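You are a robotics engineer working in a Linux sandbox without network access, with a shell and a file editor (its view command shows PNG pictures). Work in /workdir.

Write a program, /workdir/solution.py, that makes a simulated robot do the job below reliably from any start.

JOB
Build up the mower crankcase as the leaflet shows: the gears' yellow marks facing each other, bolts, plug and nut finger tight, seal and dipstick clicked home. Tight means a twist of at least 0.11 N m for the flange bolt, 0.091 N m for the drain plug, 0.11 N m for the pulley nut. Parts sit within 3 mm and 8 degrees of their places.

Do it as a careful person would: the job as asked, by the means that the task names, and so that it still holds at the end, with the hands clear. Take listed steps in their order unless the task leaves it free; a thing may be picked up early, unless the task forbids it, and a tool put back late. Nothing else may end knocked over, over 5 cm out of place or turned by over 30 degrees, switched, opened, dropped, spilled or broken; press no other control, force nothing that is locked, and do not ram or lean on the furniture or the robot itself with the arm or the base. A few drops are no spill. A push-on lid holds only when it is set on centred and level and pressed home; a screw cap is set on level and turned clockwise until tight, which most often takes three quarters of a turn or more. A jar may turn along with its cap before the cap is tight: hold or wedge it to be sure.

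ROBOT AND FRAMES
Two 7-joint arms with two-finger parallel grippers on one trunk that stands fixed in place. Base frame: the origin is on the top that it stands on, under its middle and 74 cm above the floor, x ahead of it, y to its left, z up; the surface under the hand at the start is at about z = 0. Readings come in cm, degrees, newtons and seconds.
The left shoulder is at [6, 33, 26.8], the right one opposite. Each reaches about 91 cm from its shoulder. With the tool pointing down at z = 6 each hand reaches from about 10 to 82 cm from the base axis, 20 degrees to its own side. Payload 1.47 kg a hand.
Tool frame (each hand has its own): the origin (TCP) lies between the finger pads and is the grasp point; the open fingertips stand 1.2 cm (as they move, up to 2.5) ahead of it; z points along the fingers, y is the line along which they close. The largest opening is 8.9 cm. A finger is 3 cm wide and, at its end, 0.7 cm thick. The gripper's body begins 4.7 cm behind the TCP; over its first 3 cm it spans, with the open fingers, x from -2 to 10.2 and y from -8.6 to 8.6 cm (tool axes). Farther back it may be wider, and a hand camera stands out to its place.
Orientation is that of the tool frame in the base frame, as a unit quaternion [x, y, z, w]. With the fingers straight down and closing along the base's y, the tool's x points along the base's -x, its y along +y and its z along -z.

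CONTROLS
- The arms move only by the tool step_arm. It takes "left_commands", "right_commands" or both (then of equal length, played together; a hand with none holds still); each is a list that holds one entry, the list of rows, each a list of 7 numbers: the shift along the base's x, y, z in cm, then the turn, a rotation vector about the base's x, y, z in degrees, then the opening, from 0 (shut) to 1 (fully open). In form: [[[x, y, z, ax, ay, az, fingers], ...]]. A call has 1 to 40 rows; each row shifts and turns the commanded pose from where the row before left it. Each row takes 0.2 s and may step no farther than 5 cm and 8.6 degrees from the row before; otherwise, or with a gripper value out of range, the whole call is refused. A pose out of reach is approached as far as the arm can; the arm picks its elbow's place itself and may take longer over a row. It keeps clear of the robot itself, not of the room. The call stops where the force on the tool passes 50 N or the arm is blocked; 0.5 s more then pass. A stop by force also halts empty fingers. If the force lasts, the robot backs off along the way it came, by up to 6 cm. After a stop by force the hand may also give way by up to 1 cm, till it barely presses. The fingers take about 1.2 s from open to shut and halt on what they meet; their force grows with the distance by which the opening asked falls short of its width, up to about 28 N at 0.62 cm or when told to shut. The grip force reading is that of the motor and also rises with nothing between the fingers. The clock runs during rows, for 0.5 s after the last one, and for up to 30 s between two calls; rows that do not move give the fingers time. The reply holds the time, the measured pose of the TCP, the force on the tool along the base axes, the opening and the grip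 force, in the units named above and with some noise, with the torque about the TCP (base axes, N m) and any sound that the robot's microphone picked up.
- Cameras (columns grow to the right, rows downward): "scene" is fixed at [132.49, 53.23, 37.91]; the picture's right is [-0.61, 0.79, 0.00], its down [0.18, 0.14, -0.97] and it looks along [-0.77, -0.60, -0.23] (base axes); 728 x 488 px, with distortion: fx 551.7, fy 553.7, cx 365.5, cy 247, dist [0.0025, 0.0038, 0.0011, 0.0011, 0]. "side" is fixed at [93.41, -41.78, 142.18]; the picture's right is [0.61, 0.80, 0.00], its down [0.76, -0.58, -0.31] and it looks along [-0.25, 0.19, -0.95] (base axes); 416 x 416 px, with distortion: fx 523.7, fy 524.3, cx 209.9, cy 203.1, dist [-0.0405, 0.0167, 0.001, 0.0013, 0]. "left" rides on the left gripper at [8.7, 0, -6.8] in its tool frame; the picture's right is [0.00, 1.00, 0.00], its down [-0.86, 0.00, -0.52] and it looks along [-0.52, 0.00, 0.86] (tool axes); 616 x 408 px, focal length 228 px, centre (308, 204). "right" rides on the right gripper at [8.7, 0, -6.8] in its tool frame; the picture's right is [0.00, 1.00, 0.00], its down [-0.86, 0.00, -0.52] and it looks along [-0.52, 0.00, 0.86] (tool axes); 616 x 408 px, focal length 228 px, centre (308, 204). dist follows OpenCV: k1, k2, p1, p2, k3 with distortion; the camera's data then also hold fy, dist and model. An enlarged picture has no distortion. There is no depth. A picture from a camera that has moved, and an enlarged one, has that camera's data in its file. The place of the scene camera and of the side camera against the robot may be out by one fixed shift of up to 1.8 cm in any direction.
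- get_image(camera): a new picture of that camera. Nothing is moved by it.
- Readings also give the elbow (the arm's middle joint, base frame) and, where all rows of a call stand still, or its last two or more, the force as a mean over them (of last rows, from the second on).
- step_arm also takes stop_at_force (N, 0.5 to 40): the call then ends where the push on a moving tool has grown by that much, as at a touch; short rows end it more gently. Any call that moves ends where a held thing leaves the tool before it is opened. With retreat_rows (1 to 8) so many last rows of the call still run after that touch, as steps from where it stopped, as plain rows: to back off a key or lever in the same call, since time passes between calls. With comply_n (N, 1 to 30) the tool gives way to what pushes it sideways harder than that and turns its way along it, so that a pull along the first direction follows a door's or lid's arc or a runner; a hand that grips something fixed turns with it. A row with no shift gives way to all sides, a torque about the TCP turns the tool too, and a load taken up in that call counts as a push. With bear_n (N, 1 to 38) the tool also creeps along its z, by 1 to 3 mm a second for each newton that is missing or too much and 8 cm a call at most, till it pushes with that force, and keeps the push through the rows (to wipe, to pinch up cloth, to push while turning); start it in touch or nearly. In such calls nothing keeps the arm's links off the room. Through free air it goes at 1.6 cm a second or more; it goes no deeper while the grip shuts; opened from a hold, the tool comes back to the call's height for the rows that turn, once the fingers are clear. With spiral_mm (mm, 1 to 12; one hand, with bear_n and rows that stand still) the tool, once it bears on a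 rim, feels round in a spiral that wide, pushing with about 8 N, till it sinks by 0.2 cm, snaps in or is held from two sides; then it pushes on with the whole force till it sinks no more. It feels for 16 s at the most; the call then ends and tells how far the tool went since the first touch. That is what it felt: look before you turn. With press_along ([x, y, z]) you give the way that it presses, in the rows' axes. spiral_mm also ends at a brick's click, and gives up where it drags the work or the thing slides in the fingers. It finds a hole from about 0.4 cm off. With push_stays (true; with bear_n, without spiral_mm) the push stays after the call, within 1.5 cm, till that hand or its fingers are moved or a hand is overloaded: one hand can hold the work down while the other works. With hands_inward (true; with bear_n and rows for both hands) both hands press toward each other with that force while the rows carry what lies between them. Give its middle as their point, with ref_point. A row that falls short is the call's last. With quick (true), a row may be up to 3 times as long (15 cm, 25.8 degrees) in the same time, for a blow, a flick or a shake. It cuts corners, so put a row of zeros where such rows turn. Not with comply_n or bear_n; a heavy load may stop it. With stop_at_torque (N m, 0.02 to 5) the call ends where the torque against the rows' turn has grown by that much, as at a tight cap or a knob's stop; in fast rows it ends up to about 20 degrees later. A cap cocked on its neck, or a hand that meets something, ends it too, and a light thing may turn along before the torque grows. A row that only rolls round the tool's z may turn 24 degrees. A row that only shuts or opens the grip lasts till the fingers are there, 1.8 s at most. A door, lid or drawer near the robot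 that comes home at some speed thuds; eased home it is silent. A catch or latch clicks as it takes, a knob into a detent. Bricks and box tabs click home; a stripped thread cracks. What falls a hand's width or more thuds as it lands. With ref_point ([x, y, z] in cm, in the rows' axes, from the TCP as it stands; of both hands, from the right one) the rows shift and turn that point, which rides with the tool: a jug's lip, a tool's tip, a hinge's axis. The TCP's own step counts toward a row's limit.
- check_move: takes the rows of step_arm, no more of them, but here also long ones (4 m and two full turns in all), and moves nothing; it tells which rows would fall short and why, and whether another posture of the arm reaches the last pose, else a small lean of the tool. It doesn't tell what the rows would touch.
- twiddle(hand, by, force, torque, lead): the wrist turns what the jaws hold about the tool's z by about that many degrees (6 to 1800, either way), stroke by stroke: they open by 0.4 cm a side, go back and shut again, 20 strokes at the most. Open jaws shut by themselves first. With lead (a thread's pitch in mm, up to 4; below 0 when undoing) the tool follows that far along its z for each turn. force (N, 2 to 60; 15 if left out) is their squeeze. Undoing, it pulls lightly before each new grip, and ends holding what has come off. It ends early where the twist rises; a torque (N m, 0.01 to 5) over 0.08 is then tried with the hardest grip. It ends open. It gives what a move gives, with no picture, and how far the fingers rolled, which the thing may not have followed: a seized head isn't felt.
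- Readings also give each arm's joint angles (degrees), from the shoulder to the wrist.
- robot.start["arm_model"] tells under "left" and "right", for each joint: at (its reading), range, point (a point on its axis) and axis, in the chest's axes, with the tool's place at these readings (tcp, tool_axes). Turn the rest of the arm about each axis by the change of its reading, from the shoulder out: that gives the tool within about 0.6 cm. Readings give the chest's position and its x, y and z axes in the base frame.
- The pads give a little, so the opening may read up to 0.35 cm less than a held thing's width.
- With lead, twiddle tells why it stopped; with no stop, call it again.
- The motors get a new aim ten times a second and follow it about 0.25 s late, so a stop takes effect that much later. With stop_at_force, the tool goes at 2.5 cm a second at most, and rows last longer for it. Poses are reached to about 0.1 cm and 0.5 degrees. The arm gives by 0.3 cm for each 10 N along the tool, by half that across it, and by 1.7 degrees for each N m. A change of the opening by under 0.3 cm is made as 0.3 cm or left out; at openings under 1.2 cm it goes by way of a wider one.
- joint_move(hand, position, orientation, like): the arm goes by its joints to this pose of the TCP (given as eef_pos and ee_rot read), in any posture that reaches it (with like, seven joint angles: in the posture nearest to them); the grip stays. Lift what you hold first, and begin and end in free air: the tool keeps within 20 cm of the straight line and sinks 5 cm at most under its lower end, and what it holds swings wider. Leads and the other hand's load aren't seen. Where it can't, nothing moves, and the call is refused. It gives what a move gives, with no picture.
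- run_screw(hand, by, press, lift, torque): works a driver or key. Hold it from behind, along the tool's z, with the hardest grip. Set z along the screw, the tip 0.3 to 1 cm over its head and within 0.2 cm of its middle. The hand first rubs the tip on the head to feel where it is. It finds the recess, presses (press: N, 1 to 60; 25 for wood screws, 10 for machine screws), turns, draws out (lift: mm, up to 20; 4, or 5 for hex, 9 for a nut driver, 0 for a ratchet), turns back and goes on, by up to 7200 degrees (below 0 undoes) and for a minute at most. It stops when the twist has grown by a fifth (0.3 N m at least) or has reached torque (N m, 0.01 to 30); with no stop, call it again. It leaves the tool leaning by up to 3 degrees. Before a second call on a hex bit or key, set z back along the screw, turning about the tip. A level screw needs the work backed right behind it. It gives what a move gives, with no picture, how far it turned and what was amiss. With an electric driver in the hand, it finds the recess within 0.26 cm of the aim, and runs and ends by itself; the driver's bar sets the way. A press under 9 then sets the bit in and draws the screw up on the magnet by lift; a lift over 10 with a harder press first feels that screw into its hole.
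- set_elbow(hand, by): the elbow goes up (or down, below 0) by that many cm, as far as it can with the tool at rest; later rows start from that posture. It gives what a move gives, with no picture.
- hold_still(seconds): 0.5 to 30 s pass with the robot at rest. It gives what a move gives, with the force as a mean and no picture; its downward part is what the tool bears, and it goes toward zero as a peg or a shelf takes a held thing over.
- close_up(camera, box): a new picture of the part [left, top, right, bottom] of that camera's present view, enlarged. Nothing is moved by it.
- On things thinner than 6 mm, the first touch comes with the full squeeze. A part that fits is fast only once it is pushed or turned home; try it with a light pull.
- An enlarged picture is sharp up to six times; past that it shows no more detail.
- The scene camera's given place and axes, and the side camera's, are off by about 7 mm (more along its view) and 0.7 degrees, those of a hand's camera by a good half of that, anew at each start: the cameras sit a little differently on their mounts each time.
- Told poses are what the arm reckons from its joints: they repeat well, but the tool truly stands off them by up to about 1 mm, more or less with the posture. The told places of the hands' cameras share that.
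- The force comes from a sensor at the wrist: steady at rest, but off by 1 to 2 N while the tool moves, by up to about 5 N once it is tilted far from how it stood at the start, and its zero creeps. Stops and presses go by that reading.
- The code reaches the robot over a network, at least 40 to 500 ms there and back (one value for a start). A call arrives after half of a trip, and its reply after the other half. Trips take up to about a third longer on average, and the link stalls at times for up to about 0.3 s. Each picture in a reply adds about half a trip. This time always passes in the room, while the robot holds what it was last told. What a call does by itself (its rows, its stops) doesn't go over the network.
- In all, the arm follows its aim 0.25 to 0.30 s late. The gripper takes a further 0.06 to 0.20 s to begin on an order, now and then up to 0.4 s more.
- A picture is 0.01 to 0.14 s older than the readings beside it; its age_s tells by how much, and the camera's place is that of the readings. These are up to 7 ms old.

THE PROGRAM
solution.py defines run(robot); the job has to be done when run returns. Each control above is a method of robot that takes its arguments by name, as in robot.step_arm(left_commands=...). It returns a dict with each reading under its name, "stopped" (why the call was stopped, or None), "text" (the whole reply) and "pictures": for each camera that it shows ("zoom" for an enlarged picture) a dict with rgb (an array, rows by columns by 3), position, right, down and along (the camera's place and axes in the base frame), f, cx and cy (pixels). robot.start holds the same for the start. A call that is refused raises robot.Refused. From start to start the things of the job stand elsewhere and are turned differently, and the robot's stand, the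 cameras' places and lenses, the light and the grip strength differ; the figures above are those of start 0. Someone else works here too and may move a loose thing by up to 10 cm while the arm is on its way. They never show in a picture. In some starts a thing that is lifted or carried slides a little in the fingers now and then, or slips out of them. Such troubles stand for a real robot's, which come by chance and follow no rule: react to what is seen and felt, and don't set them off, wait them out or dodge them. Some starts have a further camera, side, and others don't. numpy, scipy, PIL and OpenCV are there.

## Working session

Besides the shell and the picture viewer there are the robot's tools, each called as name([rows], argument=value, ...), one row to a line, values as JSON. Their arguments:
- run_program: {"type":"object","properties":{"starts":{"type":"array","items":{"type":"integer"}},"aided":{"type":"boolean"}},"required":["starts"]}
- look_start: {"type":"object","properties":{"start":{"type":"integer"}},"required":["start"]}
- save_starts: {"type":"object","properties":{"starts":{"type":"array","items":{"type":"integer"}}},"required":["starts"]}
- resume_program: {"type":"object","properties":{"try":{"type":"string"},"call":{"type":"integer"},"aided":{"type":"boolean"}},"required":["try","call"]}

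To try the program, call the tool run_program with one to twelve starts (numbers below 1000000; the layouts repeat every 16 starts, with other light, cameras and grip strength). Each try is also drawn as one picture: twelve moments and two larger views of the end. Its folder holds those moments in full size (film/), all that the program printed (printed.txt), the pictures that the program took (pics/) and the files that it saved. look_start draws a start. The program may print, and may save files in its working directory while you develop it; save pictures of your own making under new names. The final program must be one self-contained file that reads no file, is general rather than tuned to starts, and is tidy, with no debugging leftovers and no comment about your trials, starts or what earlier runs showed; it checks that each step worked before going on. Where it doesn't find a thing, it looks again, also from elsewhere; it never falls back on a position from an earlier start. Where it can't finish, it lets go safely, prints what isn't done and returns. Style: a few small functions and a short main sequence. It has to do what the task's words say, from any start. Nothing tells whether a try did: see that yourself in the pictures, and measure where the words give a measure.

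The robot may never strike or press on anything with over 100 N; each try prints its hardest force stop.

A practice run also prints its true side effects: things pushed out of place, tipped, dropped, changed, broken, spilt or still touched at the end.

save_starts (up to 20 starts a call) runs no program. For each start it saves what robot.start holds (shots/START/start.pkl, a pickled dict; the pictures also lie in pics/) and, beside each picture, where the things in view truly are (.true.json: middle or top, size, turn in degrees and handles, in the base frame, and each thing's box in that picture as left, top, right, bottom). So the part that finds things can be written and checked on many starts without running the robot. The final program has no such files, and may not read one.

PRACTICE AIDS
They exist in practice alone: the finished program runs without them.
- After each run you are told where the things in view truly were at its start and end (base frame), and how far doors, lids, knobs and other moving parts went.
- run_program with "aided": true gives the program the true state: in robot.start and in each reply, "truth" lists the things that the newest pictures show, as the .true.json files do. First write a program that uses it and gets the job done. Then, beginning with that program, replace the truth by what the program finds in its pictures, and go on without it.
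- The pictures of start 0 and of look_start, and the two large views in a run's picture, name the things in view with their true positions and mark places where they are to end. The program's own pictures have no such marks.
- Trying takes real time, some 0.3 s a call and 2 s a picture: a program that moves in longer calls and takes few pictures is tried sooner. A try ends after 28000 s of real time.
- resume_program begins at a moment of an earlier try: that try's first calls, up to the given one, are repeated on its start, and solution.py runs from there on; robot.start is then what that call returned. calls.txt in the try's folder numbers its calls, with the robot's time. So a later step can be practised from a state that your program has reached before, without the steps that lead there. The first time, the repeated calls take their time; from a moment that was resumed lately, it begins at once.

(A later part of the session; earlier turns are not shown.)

```bash
cd /workdir && cat src/a_geometry.py src/b_vision.py src/c_models.py
```

```text
"""Builds up the mower crankcase as the leaflet shows.

Every part is found with the hand cameras by fitting a model of its edges, picked with a grasp that
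is checked against a height map, measured again in the hand, put in and inspected.
Lengths are in cm, angles in degrees, forces in N. Poses are 4x4 matrices.
"""
import copy
import itertools

import cv2
import numpy as np
from scipy import ndimage, optimize
from scipy.spatial.transform import Rotation

X, Y, Z = np.eye(3)
RANDOM = np.random.default_rng(0)


# ---------------------------------------------------------------- poses

def shift(x=0.0, y=0.0, z=0.0):
    pose = np.eye(4)
    pose[:3, 3] = x, y, z
    return pose


def turn(axis, degrees=1.0):
    pose = np.eye(4)
    pose[:3, :3] = cv2.Rodrigues(np.radians(degrees) * np.asarray(axis, float))[0]
    return pose


def frame(position, axes):
    pose = shift(*position)
    pose[:3, :3] = axes
    return pose


def nudge(pose, step):
    """The pose shifted by step[:3] and turned about its own origin by step[3:], in the outer axes."""
    return frame(pose[:3, 3] + step[:3], turn(step[3:])[:3, :3] @ pose[:3, :3])


def offset(start, end):
    """The step for which nudge(start, step) is end."""
    spin = Rotation.from_matrix(end[:3, :3] @ start[:3, :3].T).as_rotvec()
    return np.r_[end[:3, 3] - start[:3, 3], np.degrees(spin)]


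def carry(pose, points):
    return np.asarray(points) @ pose[:3, :3].T + pose[:3, 3]


def norm(vectors):
    return np.linalg.norm(vectors, axis=-1)


def unit(vectors):
    return vectors / (norm(vectors)[..., None] + 1e-12)


def heading(vector):
    return np.degrees(np.arctan2(vector[1], vector[0]))


def tilt(pose):
    return np.degrees(np.arccos(np.clip(pose[2, 2], -1, 1)))


def wrap(angle, period=360.0):
    return (angle + period / 2) % period - period / 2


inv = np.linalg.inv


# ---------------------------------------------------------------- edge models and their fit

def dotted(corners, spacing):
    """Evenly spaced points along a polyline, each followed by its direction."""
    corners = np.asarray(corners, float)
    run = np.r_[0, np.cumsum(norm(np.diff(corners, axis=0)))]
    count = max(int(run[-1] / spacing), 1)
    at = (np.arange(count) + 0.5) * run[-1] / count
    leg = np.searchsorted(run, at) - 1
    way = unit(corners[leg + 1] - corners[leg])
    return np.c_[corners[leg] + way * (at - run[leg])[:, None], way]


def ring(radius, z, x=0.0, y=0.0, section=None):
    angle = np.radians(np.arange(0, 360.1, 0.5))
    radius = radius * (section(angle) if section else 1)
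    return np.c_[x + radius * np.cos(angle), y + radius * np.sin(angle), z + 0 * angle]


def hexagon(angle):
    """Radius of a hexagon whose flats, one of them towards y, lie at distance 1."""
    return 1 / np.cos(angle % (np.pi / 3) - np.pi / 6)


class Shape:
    """What a part looks like, in its own frame.

    A solid is a closed (radius, z) profile swept round z, with an optional cross-section in place
    of the circle; its corners give edges and it hides what lies behind it, except along the bore.
    Lines are further edges. Pieces are convex point sets that together enclose the solids.
    """

    def __init__(self, *solids, lines=(), bore=0.0, spacing=0.12):
        self.solids, self.pieces, self.bore = [], [], bore
        marks, walls = [dotted(line, spacing) for line in lines], []
        for profile, section in solids:
            profile = np.array(profile, float)
            mask = cv2.fillPoly(np.zeros((1000, 400), 'u1'), [np.int32(profile * 50 + [0.5, 200.5])], 1)
            self.solids.append((cv2.erode(mask, np.ones((3, 3))), section))
            marks += [dotted(ring(r, z, section=section), spacing) for r, z in profile if r > 0]
            for (r0, z0), (r1, z1) in zip(profile, np.roll(profile, -1, 0)):
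                side = dotted([(r0, 0, z0), (r1, 0, z1)], spacing / 2)
                if z1 > z0:
                    self.pieces.append(np.vstack([ring(r, z, section=section)[::15] for r, z in ((r0, z0), (r1, z1))]))
                if z1 - z0 > 0.15 and section is None:
                    walls.append(side)
                elif z1 - z0 > 0.15 and section is hexagon:
                    side = dotted([(r0 * 1.155, 0, z0), (r1 * 1.155, 0, z1)], spacing)
                    marks += [side @ np.kron(np.eye(2), turn(Z, a)[:3, :3]) for a in range(0, 360, 60)]
        self.marks, self.walls = np.vstack(marks), np.vstack(walls or [np.zeros((0, 6))])
        self.size = norm(np.ptp(self.marks[:, :3], axis=0))

    def contains(self, points):
        x, y, z = np.moveaxis(points, -1, 0)
        row, inside = np.clip(z * 50 + 200.5, 0, 999).astype(int), np.zeros(x.shape, bool)
        for mask, section in self.solids:
            radius = np.hypot(x, y) / (section(np.arctan2(y, x)) if section else 1)
            inside |= mask[row, np.minimum(radius * 50 + 0.5, 399).astype(int)] > 0
        return inside & (np.hypot(x, y) >= self.bore)

    def hides(self, points, eye):
        steps = np.arange(0.06, self.size, max(0.1, self.size / 50))[:, None, None]
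        return self.contains(points + steps * unit(eye - points)).any(0)

    def edges(self, eye):
        """The corner and outline points that are seen from eye, with their directions."""
        r, _, z, dr, _, dz = self.walls.T
        cosine = (r + (eye[2] - z) * dr / dz) / (np.hypot(*eye[:2]) + 1e-9)
        edges = [self.marks]
        for side in (-1, 1):
            angle = np.arctan2(eye[1], eye[0]) + side * np.arccos(np.clip(cosine, -1, 1))
            c, s = np.cos(angle), np.sin(angle)
            edges.append(np.c_[r * c, r * s, z, dr * c, dr * s, dz][np.abs(cosine) < 1])
        edges = np.vstack(edges)
        return edges[~self.hides(edges[:, :3], eye)] if self.solids else edges


def clearness(tensor, nx, ny):
    """How clearly (0 to 1) the picture changes along (nx, ny) and not across it."""
    xx, xy, yy = np.moveaxis(tensor, -1, 0)
    along = np.maximum(xx * nx * nx + 2 * xy * nx * ny + yy * ny * ny, 0)
    clear = np.maximum(np.sqrt(along) - np.sqrt(np.maximum(xx + yy - along, 0)), 0)
    return clear / (clear + 0.03)


class View:
    """A picture together with its camera's pose (columns right, down, along)."""

    def __init__(self, picture, pose):
        self.rgb, self.pose, self.f = picture['rgb'], pose, picture['f']
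        self.centre = np.array([picture['cx'], picture['cy']]) - 0.5
        self.blind, self.cache = np.zeros(self.rgb.shape[:2], 'u1'), {}
        level = cv2.GaussianBlur(np.log(self.rgb.astype('f4') + 25), (0, 0), 0.9)
        gx, gy = (cv2.Scharr(level, -1, dx, 1 - dx, scale=1 / 32) for dx in (1, 0))
        self.tensor = np.dstack([(gx * gx).mean(2), (gx * gy).mean(2), (gy * gy).mean(2)])

    def project(self, points):
        local = (points - self.pose[:3, 3]) @ self.pose[:3, :3]
        return self.centre + self.f * local[..., :2] / np.maximum(local[..., 2:], 0.1)

    def ray(self, pixels, z):
        """Where the lines of sight through these pixels meet the height z."""
        way = np.insert((np.asarray(pixels) - self.centre) / self.f, 2, 1, axis=-1) @ self.pose[:3, :3].T
        return self.pose[:3, 3] + way * (z - self.pose[2, 3]) / way[..., 2:]

    def silhouette(self, points, grow=0):
        """Mask of the convex hull round the points."""
        corners = cv2.convexHull(np.int32(self.project(points).clip(-5000, 5000) + 0.5))
        mask = cv2.fillConvexPoly(np.zeros_like(self.blind), corners, 1)
        return cv2.dilate(mask, np.ones((2 * grow + 1,) * 2)) > 0

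    def shows(self, points):
        """Which points lie in the picture and outside its blind part (fingers, a held thing)."""
        pixels, corner = self.project(points), np.array(self.blind.shape[::-1]) - 3
        u, v = np.int32(np.clip(pixels, 0, corner)).T
        return ((pixels > 2) & (pixels < corner)).all(-1) & (self.blind[v, u] == 0)

    def trace(self, shape, pose):
        """The shape's visible edge points, their pixels and their normals in the picture."""
        edges = shape.edges(carry(inv(pose), self.pose[:3, 3]))
        edges = edges[self.shows(carry(pose, edges[:, :3]))]
        points = carry(pose, edges[:, :3])
        pixels = self.project(points)
        way = unit(self.project(carry(pose, edges[:, :3] + 0.01 * edges[:, 3:])) - pixels)
        return points, pixels, way[:, ::-1] * [1, -1]

    def sample(self, image, pixels):
        return cv2.remap(image, pixels.astype('f4'), None, cv2.INTER_LINEAR)

    def contrast(self, pixels, normals):
        """How clearly an edge runs across each normal; pixels has a row of places for each."""
        return clearness(self.sample(self.tensor, pixels), *np.float32(normals.T[..., None]))

    def fields(self, slack):
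        """For eight directions, the clearest edge within slack pixels of each pixel."""
        if slack not in self.cache:
            fields = [clearness(self.tensor, np.cos(a), np.sin(a)) for a in np.arange(8, dtype='f4') * np.pi / 8]
            fields = [cv2.blur(cv2.dilate(field, np.ones((2 * slack + 1,) * 2)), (3, 3)) for field in fields]
            self.cache[slack] = np.array(fields, 'f2')
        return self.cache[slack]


def profiles(shape, pose, views, basis, reach):
    """Contrast along each edge point's normal, and how far each basis step moves the point on it."""
    along, slopes, steps = [], [], np.arange(-reach, reach + 0.1, 0.5)
    for view in views:
        points, pixels, normals = view.trace(shape, pose)
        if len(points):
            along.append(view.contrast(pixels[:, None] + steps[:, None] * normals[:, None], normals))
            moved = points + 0.01 * (basis[:, None, :3]
                                     + np.cross(np.radians(basis[:, None, 3:]), points - pose[:3, 3]))
            slopes.append(((view.project(moved) - pixels) * normals).sum(-1).T * 100)
    if not along:
        return np.zeros((1, len(steps))), np.zeros((1, len(basis)))
    return np.vstack(along), np.vstack(slopes)


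def explore(along, slopes, start):
    """Random search, narrowing as it goes, for the step that lays most points on edges."""
    some = RANDOM.permutation(len(along))[:250]
    along, slopes, middle = along[some], slopes[some], along.shape[1] // 2
    mean, root = np.zeros(len(start)), np.eye(len(start))
    for count in (1500, 500, 300, 300, 300, 300):
        width = int(np.clip(np.median(norm(slopes @ root)) * 0.5, 2, 40))
        wide = ndimage.uniform_filter1d(ndimage.maximum_filter1d(along, width, 1), width + 1, 1)
        steps = mean + RANDOM.normal(size=(count, len(start))) @ root.T
        at = np.clip(2 * steps @ slopes.T + middle + 0.5, 0, 2 * middle).astype(int)
        merit = wide[np.arange(len(wide)), at].mean(1) - 0.002 * ((start + steps) ** 2).sum(1)
        best = np.argsort(-merit)[:20]
        elite = steps[best] - steps[best[:4]].mean(0)
        mean = steps[best[:4]].mean(0)
        root = np.linalg.cholesky(elite.T @ elite / 20 + 0.05 * root @ root.T)
    return mean


def settle(along, slopes, start):
    """The step that lays the points on their nearest edges, by weighted least squares."""
    peaks = np.where(along >= ndimage.maximum_filter1d(along, 3, 1), along, 0)
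    left, right = np.roll(along, 1, 1), np.roll(along, -1, 1)
    fine = np.clip((right - left) / (2 * (2 * along - left - right) + 1e-6), -0.5, 0.5)
    at = (np.arange(along.shape[1]) - along.shape[1] // 2 + fine) / 2
    step = np.zeros(len(start))
    for width in (2.0, 1.5, 1.2, 1.0, 0.8, 0.8):
        pull = peaks ** 2 * np.exp(-0.5 * ((at - (slopes @ step)[:, None]) / width) ** 2)
        total = pull.sum(1) + 1e-9
        weighted = slopes.T * (total / (total + 0.15)) * 0.3
        step = np.linalg.solve(weighted @ slopes + np.eye(len(step)),
                               weighted @ ((pull * at).sum(1) / total) - start)
    return step


def fit(shape, pose, views, spread, about=None, searches=1):
    """The pose near the given one that suits the views best, and how well it does (0 to 1).

    spread tells how far it may be off: three shifts and three turns, in the frame about if one is given.
    """
    about = shift(*pose[:3, 3]) if about is None else about
    basis = (np.kron(np.eye(2), about[:3, :3]) * spread).T[np.array(spread) > 0]
    basis[:, :3] += np.cross(np.radians(basis[:, 3:]), pose[:3, 3] - about[:3, 3])
    step, found = np.zeros(len(basis)), pose
    for search in range(searches):
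        scale = 0.4 ** search
        reach = np.percentile(norm(profiles(shape, found, views, basis * scale, 1)[1]), 90)
        along, slopes = profiles(shape, found, views, basis * scale, int(np.clip(2.5 * reach, 6, 120)))
        step += scale * explore(along, slopes, step)
        found = nudge(pose, step @ basis)
    for _ in range(3):
        step += settle(*profiles(shape, found, views, basis, 7), step)
        found = nudge(pose, step @ basis)
    return found, match(shape, found, views)


def match(shape, pose, views):
    return float(profiles(shape, pose, views, np.eye(6)[:1], 1)[0].max(1).mean())


# ---------------------------------------------------------------- the case and its parts
# Places are given in the case's frame: under its middle, at the height of the table.

BOARD, RIM = 1.0, 9.48
LID = RIM + 0.2
CRANK, CAM_BORE, GOVERNOR_PIN = (0, -1.85), (0, 3.55), (0, -5.45)
CRANK_STEPS = [(1.4, 7.63), (1.1, 9.4), (1.0, 13.5), (0.8, 15.5), (0.5, 17.15)]
BOLT_HOLES = [(5.1, 8.46), (-5.1, -8.46), (5.1, -8.46), (-5.1, 8.46)]
DOWEL_HOLES = [(-6.05, -4.0), (6.05, 4.0)]
DIPSTICK_HOLE, DRAIN_HOLE = (2.9, -5.95), (2.2, 5.15)


def rounded_box(x, y, radius, z):
    angles = np.radians([90 * k + a for k in range(5) for a in (0, 30, 60, 90)][:17])
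    corners = np.repeat([(1, 1), (-1, 1), (-1, -1), (1, -1), (1, 1)], 4, 0)[:17] * [x - radius, y - radius]
    return np.c_[corners + radius * np.c_[np.cos(angles), np.sin(angles)], np.full(17, z)]


def joint_face(z):
    """The outline that case, gasket and cover share: a rounded box with six eyes."""
    lines = [[(-2.5, 8.77 * s, z), (2.5, 8.77 * s, z)] for s in (1, -1)]
    lines += [[(5.42 * s, -5.9 * s, z), (5.42 * s, 3.1 * s, z)] for s in (1, -1)]
    for x, y in BOLT_HOLES + DOWEL_HOLES:
        corner = (x, y) in BOLT_HOLES
        eye = ring(1.1 if corner else 1.04, z, x, y)[1:]
        lines += [ring(0.45 if corner else 0.55, z, x, y),
                  np.roll(eye, 230 - 2 * round(heading((x, 0.6 * y * corner))), 0)[:460]]
    return lines


def teeth(count, root, tooth_at):
    """Cross-section of a gear of radius 1 with a tooth at the angle tooth_at."""
    def section(angle):
        phase = np.abs(wrap((np.degrees(angle) - tooth_at) * count / 360, 1))
        return np.interp(phase, (0.035, 0.175, 0.25), (1, (1 + root) / 2, root))
    return section


def rod(*profile, section=None):
    return [(0, profile[0][1]), *profile, (0, profile[-1][1])], section


def tube(*profile):
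    return profile, None


class Part:
    """A kind of part. Its frame has the origin under it and stands as it is built in.

    rests: the tilts in which it may lie about. period: the turn about z after which its shape looks
    the same (0 if it is round). mark: a spot of yellow paint. flat: the edge of a D-shaped hole.
    """

    def __init__(self, name, colour, shape, rests=(0,), period=0, count=1, mark=None, flat=None, pieces=None):
        self.name, self.colour, self.shape, self.count = name, colour, shape, count
        self.rests, self.period, self.mark, self.flat = rests, period, mark, flat
        self.pieces = pieces or shape.pieces
        self.points = np.vstack(self.pieces)
        self.height, self.radius = self.points[:, 2].max(), norm(self.points[:, :2]).max()
        self.middle, self.flip = np.array([0, 0, self.height / 2]), shift(z=self.height) @ turn(X, 180)

    def attitudes(self, rest):
        """Ways to lie on a level top at this tilt, with the middle over the origin."""
        upright = rest % 180 == 0
        step = np.clip(30 / self.radius, 4, 20) if upright else 15
        for angle in np.arange(0, max(self.period, 1) if upright else 360, step):
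            pose = turn(Z, angle) @ turn(Y, rest) @ shift(*-self.middle)
            yield shift(z=-carry(pose, self.points)[:, 2].min()) @ pose


def slab(lines, bottom=0.0):
    points = np.vstack([dotted(line, 0.7)[:, :3] for line in lines])
    return np.vstack([points, points * [1, 1, 0] + bottom * Z])


CASE = Shape(lines=[*joint_face(RIM), rounded_box(4.7, 8.05, 2.15, RIM)], spacing=0.2)
CRANK_GEAR = Part('crank gear', 'grey', Shape(
    rod((1.97, 0), (1.97, 0.98), section=teeth(16, 0.77, 90)), rod((1.45, 0.98), (1.45, 1.8)),
    lines=[ring(1.16, 1.8)], bore=1.15), period=22.5, mark=(0, 1.33, 1.85))
CAMSHAFT = Part('camshaft', 'grey', Shape(
    rod((3.8, 2.7), (3.8, 3.62), section=teeth(32, 0.875, 95.625)),
    rod((0.7, 3.62), (0.7, 5.72), (0.52, 6.0)), rod((0.52, 0), (0.7, 0.28), (0.7, 2.7)),
    lines=[ring(2.9, 3.62), ring(1.1, 3.62)], spacing=0.15), period=11.25, mark=(0, -2.2, 3.62))
GOVERNOR_GEAR = Part('governor gear', 'grey', Shape(
    rod((1.97, 0), (1.97, 0.92), section=teeth(16, 0.77, 101.25)), rod((1.22, 0.92), (1.22, 1.37)),
    lines=[ring(0.84, 1.39), ring(0.335, 1.39)]), period=22.5)
SPOOL = Part('governor spool', 'red', Shape(
    rod((0.9, 0), (0.9, 0.15), (0.62, 0.15), (0.62, 1.68), (0.52, 1.8)), spacing=0.08), rests=(0, 99, 180))
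THRUST_WASHER = Part('thrust washer', 'orange', Shape(tube((0.98, 0), (1.7, 0), (1.7, 0.19), (0.98, 0.19))))
BEARING = Part('bearing', 'blue', Shape(
    tube((0.98, 0), (2.0, 0), (2.0, 1.1), (1.92, 1.2), (1.03, 1.2), (0.98, 1.1)),
    lines=[ring(1.67, 1.2), ring(1.27, 1.2)]))
DOWEL = Part('dowel', 'steel', Shape(
    rod((0.37, 0), (0.5, 0.14), (0.5, 2.26), (0.37, 2.4)), spacing=0.08), rests=(0, 65, 90), count=2)
GASKET = Part('gasket', 'green', Shape(
    lines=[*joint_face(0.2), rounded_box(4.7, 8.05, 2.15, 0.2)], spacing=0.2),
    period=180, pieces=[slab(joint_face(0.2))])
BOSSES = [ring(2.2, 3.1, *CRANK), ring(0.85, 2.1, *DIPSTICK_HOLE), ring(0.93, 2.35, *DRAIN_HOLE)]
COVER = Part('cover', 'grey', Shape(lines=[
    *joint_face(1.6), *BOSSES, ring(1.74, 3.1, *CRANK), ring(0.54, 2.1, *DIPSTICK_HOLE),
    ring(0.57, 2.35, *DRAIN_HOLE)], spacing=0.2),
    period=360, pieces=[slab(joint_face(1.6)), *(slab([boss], 1.6) for boss in BOSSES)])
BOLT = Part('bolt', 'steel', Shape(
    rod((0.3, 0), (0.38, 0.1), (0.38, 2.58), (0.9, 2.58), (0.9, 2.71)),
    rod((0.652, 2.71), (0.652, 3.61), (0.575, 3.7), section=hexagon), spacing=0.1),
    rests=(0, 55, 78, 100, 180), period=60, count=4)
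SEAL = Part('seal', 'red', Shape(tube(
    (0.96, 0.1), (1.06, 0), (1.5, 0), (1.6, 0.1), (1.6, 0.9), (1.5, 1.0), (1.06, 1.0), (0.96, 0.9))), rests=(0, 35))
DIPSTICK = Part('dipstick', 'yellow', Shape(rod(
    (0.11, 0), (0.2, 0.1), (0.2, 3.33), (0.34, 3.33), (0.47, 3.47), (0.47, 4.04), (1.0, 4.04), (1.0, 5.67),
    (0.8, 5.8)), spacing=0.1), rests=(0, 90))
PLUG = Part('drain plug', 'yellow', Shape(
    rod((0.355, 0), (0.47, 0.12), (0.47, 0.9), (1.0, 0.9), (1.0, 1.02)),
    rod((0.8, 1.02), (0.8, 2.1), section=hexagon), spacing=0.1), rests=(0, 98, 180), period=60)
PULLEY = Part('pulley', 'grey', Shape(
    rod((2.7, 0), (2.7, 0.18), (1.9, 0.8), (1.9, 1.2), (2.7, 1.82), (2.7, 2.0)), lines=[ring(0.84, 2.0)], bore=0.8),
    flat=Shape(lines=[[(-0.5, y, z), (0.5, y, z)] for y, z in ((-0.67, 2.0), (-0.6, 1.92))], spacing=0.03))
PULLEY_WASHER = Part('pulley washer', 'grey', Shape(tube((0.57, 0), (1.48, 0), (1.48, 0.3), (0.57, 0.3))))
NUT = Part('nut', 'steel', Shape(
    rod((0.82, 0), (0.82, 1.1), section=hexagon), lines=[ring(0.61, 1.1), ring(0.61, 0)], bore=0.53, spacing=0.08),
    rests=(0, 30, 90), period=60)
LARGE = [CAMSHAFT, BEARING, PULLEY, CRANK_GEAR, GOVERNOR_GEAR, DIPSTICK, PLUG, SEAL, SPOOL, THRUST_WASHER,
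         PULLEY_WASHER]
SMALL = [BOLT, NUT, DOWEL]
KIT = [part for part in [GASKET, COVER, *LARGE, *SMALL] for _ in range(part.count)]

# The fittings of the kit's board, as boxes: middle x, middle y, half length, half width, top.
CASE_BOXES = [(0, 0, 6.2, 9.6, RIM), (0, 0, 7.1, 5.1, RIM), (-9.2, -1.85, 3.2, 3.6, 8.3), (*CRANK, 1, 1, 17.2)]
FITTINGS = [(0, 0, 16, 41, BOARD), (0, 0, 7.5, 11, 1.8), (5, 17.5, 1.15, 1.15, 5.0), (9.5, -25, 1.3, 1.3, 2.5),
            (13, 24.5, 1.15, 1.15, 2.2), (7, -39, 0.3, 0.3, 2.2), (5, -16.5, 0.85, 0.85, 2.1),
            (5, -16.5, 1.9, 0.25, 1.9), (5, 33, 0.45, 0.45, 2.3), (5, 33, 1.7, 0.25, 1.9),
            *[(13, y, 1.15, 1.15, 1.8) for y in (-9, -4)], *[(-8, y, 6.3, 0.35, 2.0) for y in (-22, -33)],
            *[(13, y, 0.95, 0.95, 3.55) for y in (2, 7.5, 13, 18.5)]]
TABLE_FRONT, LEAFLET_FRONT = 69.5, 31.0
```

```bash
cd /workdir && cat src/d_search.py src/e_hand.py
```

```text
# ---------------------------------------------------------------- finding things in pictures

class Thing:
    """One part, its pose and how well that suits the pictures."""

    def __init__(self, part, pose, score=1.0):
        self.part, self.pose, self.score = part, pose, score
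        self.vague = False

    @property
    def middle(self):
        return carry(self.pose, self.part.middle)

    @property
    def points(self):
        return carry(self.pose, self.part.points)

    def overlaps(self, other):
        return norm((self.middle - other.middle)[:2]) < 0.5 + min(self.part.radius, other.part.radius)

    def gap_to(self, other):
        """From this thing's middle to the other's nearest point, seen from above."""
        return norm((other.points - self.middle)[:, :2]).min()

    def same(self, other):
        """Whether the other thing, which is well seen, is what was taken for this one."""
        return self.gap_to(other) < 0.6 if self.vague else self.part is other.part and self.overlaps(other)


CAMERA = frame([8.66, 0, -6.8], np.array([[0, 1, 0], [-0.856, 0, -0.517], [-0.517, 0, 0.856]]).T)


def calibrate(views, case):
    """The camera's true place on the hand, the case's pose and the error left, in pixels."""
    points = CASE.marks[::10, :3]
    seen = [view.project(carry(fit(CASE, case, [view], (.8, .8, .8, .5, .5, .5), searches=2)[0], points))
            for _, view in views]

    def errors(x):
        for tool, view in views:
            view.pose = tool @ nudge(CAMERA, x[:6])
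        placed = carry(nudge(case, np.r_[x[6:8], 0, 0, 0, x[8]]), points)
        return np.ravel([view.project(placed) - pixels for (_, view), pixels in zip(views, seen)])

    x = optimize.least_squares(errors, np.zeros(9)).x
    return nudge(CAMERA, x[:6]), nudge(case, np.r_[x[6:8], 0, 0, 0, x[8]]), errors(x).std()


def scan(shape, poses, view, reach, step):
    """Each pose slid sideways, by up to reach, to where its edges match best; the best come first."""
    slides = np.mgrid[-reach:reach + 1e-6:step, -reach:reach + 1e-6:step, 0:1].reshape(3, -1).T
    slack = round(0.6 * step * view.f / norm(poses[0][:3, 3] - view.pose[:3, 3]))
    fields, found = view.fields(max(slack, 1)), []
    for pose in poses:
        points, _, normals = view.trace(shape, pose)
        if len(points) > 20:
            some = np.linspace(0, len(points) - 1, min(len(points), 120)).astype(int)
            bins = np.round(np.arctan2(normals[some, 1], normals[some, 0]) * 8 / np.pi).astype(int) % 8
            u, v = np.moveaxis(view.project(points[some] + slides[:, None]) + 0.5, -1, 0).astype(int)
            merit = fields[bins, v.clip(0, fields.shape[1] - 1), u.clip(0, fields.shape[2] - 1)].mean(1)
            found.append((merit.max(), shift(*slides[merit.argmax()]) @ pose))
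    return [pose for _, pose in sorted(found, key=lambda entry: -entry[0])]


def tints(view):
    """Logarithm of red over green and of blue over green for every pixel."""
    level = np.log(cv2.GaussianBlur(view.rgb.astype('f4'), (0, 0), 1) + 8)
    return level[..., ::2] - level[..., 1:2]


def colours(view):
    """Masks of the parts' colours, judged against the tint of the wooden board."""
    tint = tints(view) - view.wood
    wooden = (np.abs(tint + [0, 0.03]) < [0.15, 0.1]).all(-1)
    red, blue = np.moveaxis(tint - (np.median(tint[wooden], 0) if wooden.mean() > 0.1 else 0), -1, 0)
    grey = (blue > 0.11) & (blue < 0.45) & (red > -0.24) & (red < 0.2)
    return {'grey': grey, 'steel': grey & (view.rgb[..., 1] > 32), 'blue': blue > 0.45,
            'red': (red > 0.38) & (blue > -0.35), 'orange': (red > 0.15) & (blue < -0.2) & (red > -0.6 * blue),
            'yellow': (blue < -0.5) & (red < 0.45), 'green': (red < -0.25) & (blue < 0.4)}


def box_corners(x, y, half_x, half_y, top):
    return np.array(list(itertools.product((x - half_x, x + half_x), (y - half_y, y + half_y), (0, top))))


def floor_at(case, point):
    x, y, _ = carry(inv(case), point)
    return BOARD if abs(x) < FITTINGS[0][2] and abs(y) < FITTINGS[0][3] else 0.0


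def yellowness(part, pose, views):
    """How yellow the views are, at most, where the part's mark should be."""
    spot = carry(pose, part.mark)[None]
    seen = [view.sample(view.rgb, view.project(spot)[None])[0, 0] + 8.0 for view in views if view.shows(spot)[0]]
    return max((np.log(green / blue) for _, green, blue in seen), default=0.0)


def orient(part, pose, views):
    """The pose turned about the part's axis so that its flats or its mark lie as in the views."""
    if part.mark:
        turns, merit = np.arange(0, 360, part.period), lambda turned: yellowness(part, turned, views)
    elif part.flat:
        turns, merit = np.arange(0, 360, 2), lambda turned: match(part.flat, turned, views)
    else:
        turns, merit = range(0, 60 if part.period == 60 else 1, 8), lambda turned: match(part.shape, turned, views)
    return max((pose @ turn(Z, angle) for angle in turns), key=merit)


def guesses(part, spots, floor, view):
    """Likely poses of a part whose patch in the view covers these spots."""
    middle = spots.mean(0)
    spread, ways = np.linalg.eigh(np.cov(spots[:, :2].T))
    place = shift(*cv2.minEnclosingCircle(np.float32(spots[:, :2]))[0], floor)
    slender = part.height > 3 * part.radius
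    for rest in part.rests:
        poses = [place @ attitude for attitude in part.attitudes(rest)]
        if slender and rest % 180:
            for way in (ways[:, 1], -ways[:, 1]) if spread[1] > 1.5 * spread[0] else ():
                yield place @ turn(Z, heading(way)) @ next(part.attitudes(rest))
        else:
            reach = 0.5 + 0.3 * norm(spots - middle).max()
            yield from scan(part.shape, poses, view, reach, 0.08 + 0.05 * reach)[:2]


def coverage(part, pose, view, patch):
    """How well (0 to 1) the part would cover a patch of the picture and little else."""
    body = view.silhouette(carry(pose, part.points))
    if part.shape.solids:
        rows, columns = np.nonzero(body)
        behind = view.ray(np.c_[columns, rows], carry(pose, part.points)[:, 2].min())
        body[rows, columns] = part.shape.hides(carry(inv(pose), behind), carry(inv(pose), view.pose[:3, 3]))
    shared = (body & patch).sum()
    return shared / patch.sum() * (shared / (body.sum() + 1)) ** 0.3


def patches(view, mask):
    """Each patch of the mask as its pixels, their convex hull and the radius (cm) of the circle round it."""
    scale = view.f / view.pose[2, 3] / 1.1
    mask = cv2.morphologyEx(mask.astype('u1'), cv2.MORPH_OPEN, np.ones((3, 3)))
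    mask = cv2.morphologyEx(mask, cv2.MORPH_CLOSE, np.ones((int(0.35 * scale) | 1,) * 2))
    for outline in cv2.findContours(mask, cv2.RETR_EXTERNAL, cv2.CHAIN_APPROX_SIMPLE)[0]:
        if cv2.contourArea(cv2.convexHull(outline)) > 0.25 * scale ** 2:
            hull = cv2.fillConvexPoly(np.zeros_like(mask), cv2.convexHull(outline), 1) > 0
            yield hull & (mask > 0), hull, cv2.minEnclosingCircle(outline)[1] / scale


def candidates(part, views, mask, case, *likely):
    """The Things of this kind that the patches of the mask, which belongs to the first view, may be."""
    view, lean = views[0], 30 / (part.shape.size + 1)
    for pixels, hull, radius in patches(view, mask):
        if not 0.5 * part.radius < radius < 0.9 * part.shape.size:
            continue
        patch = hull if part in (GASKET, COVER, BEARING) else pixels
        half = min(part.height / 2, part.radius)
        floor = floor_at(case, view.ray(np.argwhere(patch).mean(0)[::-1], BOARD + half))
        spots = view.ray(np.argwhere(patch)[:, ::-1], floor + half)
        for pose in [*likely, *guesses(part, spots, floor, view)]:
            pose = fit(part.shape, orient(part, pose, views), views, (.25, .25, .4, lean, lean, lean))[0]
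            if part.period == 60:
                pose = fit(part.shape, orient(part, pose, views), views, (.1, .1, .2, 4, 4, 4))[0]
            score = match(part.shape, pose, views) * coverage(part, pose, view, patch)
            if part.mark and yellowness(part, orient(part, pose, views), views) < 0.7:
                score *= 0.6
            yield Thing(part, pose, score * view.shows(carry(pose, part.points)).mean())


def free_colours(view, case, known):
    """The colour masks without the case, the known things and what lies beyond the table."""
    ahead = view.ray(np.dstack(np.indices(view.blind.shape)[::-1]), 0)[..., 0]
    free = (ahead < TABLE_FRONT + 1) & (ahead > LEAFLET_FRONT - 5) & (view.blind == 0)
    for box in CASE_BOXES:
        free &= ~view.silhouette(carry(case, box_corners(*box)), 2)
    for thing in known:
        if thing.part is not GASKET:
            free &= ~view.silhouette(thing.points, 2)
    masks = {name: mask & free for name, mask in colours(view).items()}
    masks['green'] &= view.silhouette(carry(case, box_corners(*FITTINGS[0])))
    return masks


def inventory(views, case, wanted):
    """The wanted parts that the views show. Small steel parts are only noted, each as a standing bolt."""
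    things = []
    for group in ([GASKET, COVER], LARGE):
        masks = [free_colours(view, case, things) for view in views]
        seen = [thing for part in group if part in wanted for view, mask in zip(views, masks)
                for thing in candidates(part, [view], mask[part.colour], case)]
        for thing in sorted(seen, key=lambda thing: -thing.score):
            if thing.score > 0.3 and not any(thing.part is other.part or thing.overlaps(other) for other in things):
                things.append(thing)
    spots = []
    for view in views:
        for pixels, _, radius in patches(view, free_colours(view, case, things)['steel']):
            place = view.ray(np.argwhere(pixels).mean(0)[::-1], 2.0) * [1, 1, 0]
            if radius < 4:
                spots.append(Thing(BOLT, shift(*place), (tints(view) - view.wood)[pixels, 1].mean()))
    for spot in sorted(spots, key=lambda spot: -spot.score):
        if not any(spot.overlaps(other) for other in things):
            spot.vague = True
            things.append(spot)
    return things


# ---------------------------------------------------------------- hands and the room they need

FULL_GAP = 8.88


class Failure(Exception):
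    """A step did not work; the message tells what was seen or felt."""


def fingertip(gap):
    """How far the fingertips stand ahead of the TCP at this opening."""
    return 5.5 * np.sqrt(1 - ((gap - 1.79) / 11) ** 2) - 3.0


def skin(x, y, z, spacing):
    """Points on the faces of the box with these ranges."""
    axes = [np.linspace(low, high, int(np.ceil(abs(high - low) / spacing)) + 1) for low, high in (x, y, z)]
    grid = np.stack(np.meshgrid(*axes, indexing='ij'), -1)
    outer = np.ones(grid.shape[:3], bool)
    outer[1:-1, 1:-1, 1:-1] = False
    return grid[outer]


PAD = np.vstack([skin((-1.25, 1.25), (0, 0.7), (-0.3, 0), 0.3), skin((-1.55, 1.55), (0, 0.7), (-3.9, -0.3), 0.35)])
FINGER = [PAD, skin((-0.9, 0.9), (0.7, 1.15), (-3.9, -0.9), 0.5), skin((-1.5, 1.5), (0.1, 1.7), (-5.2, -3.9), 0.6),
          skin((-1.5, 1.5), (0.1, 3.4), (-6.0, -5.2), 0.7), skin((-1.0, 1.0), (0.1, 4.4), (-8.0, -6.0), 0.8)]
BODY = np.vstack([skin((-2.3, 3.6), (-5.3, 5.3), (-8, -4.6), 0.8), skin((-6, 5), (-5.3, 5.3), (-28, -7.8), 1.5),
                  skin((7.5, 12), (-2.6, 2.6), (-11, -5.8), 1.0)])


def fingers(gap):
    """The pieces of both fingers, as points in the tool's frame."""
    return [(piece + [0, gap / 2, fingertip(gap)]) * [1, side, 1] for side in (1, -1) for piece in FINGER]


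def gripper(*gaps):
    return np.vstack([BODY, *(piece for gap in gaps for piece in fingers(gap))])


class Relief:
    """Height of whatever stands at each spot round the case."""
    CELL, CORNER = 0.1, np.array([-45, -75])

    def __init__(self, case):
        self.to_case = inv(case)
        x, y = np.mgrid[:800, :1500] * self.CELL + self.CORNER[:, None, None]
        self.height = np.clip((LEAFLET_FRONT + 1 - case[0, 3] - x) * 2.5, 0, 30) * (np.abs(y + case[1, 3]) < 28)
        self.height = self.height.astype('f4')
        for box in FITTINGS + CASE_BOXES[2:3]:
            self.add(box_corners(*box))
        self.add(rounded_box(5.42, 8.77, 2.87, RIM))
        self.add(rounded_box(4.7, 8.05, 2.15, 7.0), replace=True)
        for centre, steps in [*[(hole, [(1.1, RIM)]) for hole in BOLT_HOLES + DOWEL_HOLES],
                              (CRANK, CRANK_STEPS), (GOVERNOR_PIN, [(0.8, 7.6), (0.3, 10.25)])]:
            for radius, top in steps:
                self.add(ring(radius, top, *centre))

    def add(self, points, replace=False):
        """Raises the convex hull of the points (in the case's frame) to the highest of them."""
        cells = np.int32((points[:, 1::-1] - self.CORNER[::-1]) / self.CELL + 0.5)
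        (left, top), (right, bottom) = cells.min(0).clip(0), cells.max(0).clip(0) + 1
        height = self.height[top:bottom, left:right]
        inside = cv2.fillConvexPoly(np.zeros(height.shape, 'u1'), cv2.convexHull(cells - np.int32([left, top])), 1) > 0
        height[inside] = np.maximum(height[inside] * (not replace), points[:, 2].max())

    def with_parts(self, things):
        """A copy in which these things stand too."""
        relief = copy.copy(self)
        relief.height = self.height.copy()
        for thing in things:
            for piece in thing.part.pieces:
                relief.add(carry(self.to_case @ thing.pose, piece))
        return relief

    def above(self, points):
        """How high each of the points (in the base frame) is above what stands there."""
        x, y, z = np.moveaxis(carry(self.to_case, points) - [*self.CORNER, 0], -1, 0)
        return z - self.height[np.int32(x / self.CELL + 0.5).clip(0, 799), np.int32(y / self.CELL + 0.5).clip(0, 1499)]

    def clearance(self, pose, points):
        return self.above(carry(pose, points)).min()

    def leeway(self, pose, points):
        """How far, up to 0.8, the points at this pose may stray sideways and stay clear; below 0 if they touch."""
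        free = -1
        for reach in (0, 0.1, 0.2, 0.35, 0.55, 0.8):
            if min(self.clearance(shift(*reach * way) @ pose, points) for way in (X, Y, -X, -Y)) < 0.05:
                break
            free = reach
        return free

    def hidden(self, thing, eye):
        """The share of the thing's upper half that cannot be seen from eye."""
        tops = thing.points[thing.points[:, 2] > thing.middle[2]][::3]
        return (self.above(np.linspace(tops, eye[None], 60)[3:]) < 0).any(0).mean()

    def grown(self, margin):
        relief = copy.copy(self)
        relief.height = cv2.dilate(self.height, np.ones((2 * round(margin / self.CELL) + 1,) * 2))
        return relief


def downward(position, yaw, pitch=0.0):
    """Tool pose with the fingers down; at yaw 0 the camera is on the robot's side."""
    return shift(*position) @ turn(Z, yaw) @ turn(Y, 180 + pitch)


class Hand:
    """One arm with its gripper and camera."""

    def __init__(self, robot, name, readings):
        self.robot, self.name, self.readings = robot, name, readings
        self.side = 1 if name == 'left' else -1
        self.model = {key: np.array(value) for key, value in robot.start['arm_model'][name].items()}
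        self.aim, self.opening = self.pose, FULL_GAP
        self.camera, self.case, self.wood = CAMERA, None, None
        self.load = None

    @property
    def pose(self):
        return frame(self.reading('eef_pos'), Rotation.from_quat(self.reading('ee_rot')).as_matrix())

    @property
    def gap(self):
        return float(self.reading('finger_gap'))

    def reading(self, key):
        return np.array(self.readings[f'{self.name}_{key}'])

    def call(self, control, **arguments):
        try:
            reply = getattr(self.robot, control)(**arguments)
        except self.robot.Refused as refusal:
            raise Failure(f'{control} was refused: {refusal}')
        self.readings.update(reply)
        return reply

    def forward(self, joints):
        """The tool's pose, and a point and the axis of each joint, at these joint angles."""
        chain, points, axes = shift(*self.robot.start['chest position']), [], []
        for point, axis, angle in zip(self.model['point'], self.model['axis'], joints - self.model['at']):
            points.append(carry(chain, point))
            axes.append(chain[:3, :3] @ axis)
            spin = turn(unit(axis), angle)
            chain = chain @ shift(*(point - spin[:3, :3] @ point)) @ spin
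        return chain @ frame(self.model['tcp'], self.model['tool_axes'].T), np.array(points), np.array(axes)

    def joints_for(self, pose):
        """Joint angles that reach the pose with the elbow high and off the leaflet, or None."""
        bearing = heading(pose[:2, 3] - 20 * pose[:2, 2] - self.model['point'][0, :2])
        joints = np.array([-self.side * bearing, 20, 0, 85, 0, 75, 0])
        joints[6] = self.side * wrap(heading(self.forward(joints)[0][:3, 1]) - heading(pose[:3, 1])) * -1
        for _ in range(25):
            reached, points, axes = self.forward(joints)
            error = offset(reached, pose) * [1, 1, 1, 0.35, 0.35, 0.35]
            if np.abs(error).max() < 0.03:
                joints[6] = wrap(joints[6])
                fits = joints[1] < (58.5 if joints[0] > -8 else 75) and joints[3] > 28 and abs(joints[6]) < 168
                return joints if fits and -90 < joints[5] < 170 and abs(joints[4]) < 165 else None
            slopes = np.vstack([np.cross(axes, reached[:3, 3] - points).T, 20 * axes.T]) * [1, 1, 0, 1, 1, 1, 1]
            step = np.degrees(slopes.T @ np.linalg.solve(slopes @ slopes.T + np.eye(6), error))
            joints = joints + step / max(1, np.abs(step).max() / 25)
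        return None

    def points(self):
        """The gripper and what it holds, as points in the tool's frame."""
        return np.vstack([gripper(self.gap), *([self.load.points] if self.load else [])])

    def rows(self, rows, **options):
        """Plays rows of shifts and turns; tells why the call stopped, if it did."""
        for first in range(0, len(rows), 40):
            commands = [[*map(float, row), float(self.opening / FULL_GAP)] for row in rows[first:first + 40]]
            stopped = self.call('step_arm', **{f'{self.name}_commands': [commands]}, **options)['stopped']
            if stopped or 'bear_n' in options:
                self.aim = self.pose
                return stopped
            for row in commands:
                self.aim = nudge(self.aim, row[:6])
        return None

    def move(self, goal, pace=4.0, rest=1, **options):
        """Straight to the goal, pace cm a row; tells why the call stopped, if it did."""
        step = offset(self.aim, goal)
        count = int(max(norm(step[:3]) / pace, norm(step[3:]) / 8)) + 1
        return self.rows([step / count] * count + [np.zeros(6)] * rest, **options)

    def go(self, goal, pace=4.0, rest=1):
        stopped = self.move(goal, pace, rest)
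        if stopped:
            raise Failure(f'the {self.name} arm stopped: {stopped}')

    def feel(self, goal, pace=0.45, force=6):
        """Slowly to the goal or to the first touch; tells how far from the goal it ended."""
        self.aim = self.pose
        self.move(goal, pace, stop_at_force=force)
        return norm(offset(self.pose, goal)[:3])

    def grip(self, opening):
        self.opening = float(np.clip(opening, 0, FULL_GAP))
        self.rows([np.zeros(6)])

    def back_off(self, distance):
        self.go(self.aim @ shift(z=-distance), 1.5, rest=0)

    def swing(self, goal, joints):
        quaternion = Rotation.from_matrix(goal[:3, :3]).as_quat()
        stopped = self.call('joint_move', hand=self.name, position=goal[:3, 3].tolist(),
                            orientation=quaternion.tolist(), like=joints.tolist())['stopped']
        self.aim = self.pose if stopped else goal
        if stopped:
            raise Failure(f'the {self.name} arm stopped: {stopped}')

    def travel(self, goal, relief):
        """To the goal through free air: up as far as needed, across, and down."""
        points, now, relief = self.points(), self.aim, relief.grown(0.8)
        for level in np.arange(min(now[2, 3], goal[2, 3]), 45, 2.0):
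            start, end = (shift(z=max(level - pose[2, 3], 0)) @ pose for pose in (now, goal))
            first, last = self.joints_for(start), self.joints_for(end)
            first = self.reading('joint angles') if first is None or start is now else first
            if last is None:
                break
            path = [self.forward(joints)[0] for joints in np.linspace(first, last, 40)]
            if min(relief.clearance(pose, points) for pose in path) > 1.0:
                if start[2, 3] > now[2, 3] + 0.05:
                    self.go(start, rest=0)
                if np.abs(last - first).max() < 20:
                    self.go(end, rest=0)
                else:
                    self.swing(end, last)
                return self.go(goal)
        raise Failure(f'the {self.name} arm finds no free way')

    def look(self, points=None, margin=0.6):
        """A picture from this hand, enlarged round the points (base frame) if any are given."""
        pose = self.pose @ self.camera
        if points is None:
            view = View(self.call('get_image', camera=self.name)['pictures'][self.name], pose)
        else:
            whole = self.robot.start['pictures'][self.name]
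            local, size = carry(inv(pose), points), np.array(whole['rgb'].shape[1::-1])
            pixels = [whole['cx'], whole['cy']] + whole['f'] * local[:, :2] / local[:, 2:].clip(1)
            half = np.maximum(np.ptp(pixels, axis=0) / 2 + margin * whole['f'] / local[:, 2].min(), size / 12)
            middle = np.clip((pixels.min(0) + pixels.max(0)) / 2, size / 12, size * 11 / 12)
            box = np.int32(np.clip([middle - half, middle + half], 0, size)).ravel().tolist()
            view = View(self.call('close_up', camera=self.name, box=box)['pictures']['zoom'], pose)
        for piece in fingers(self.gap):
            view.blind |= view.silhouette(carry(self.pose, piece), 2)
        view.wood = self.wood
        return view
```

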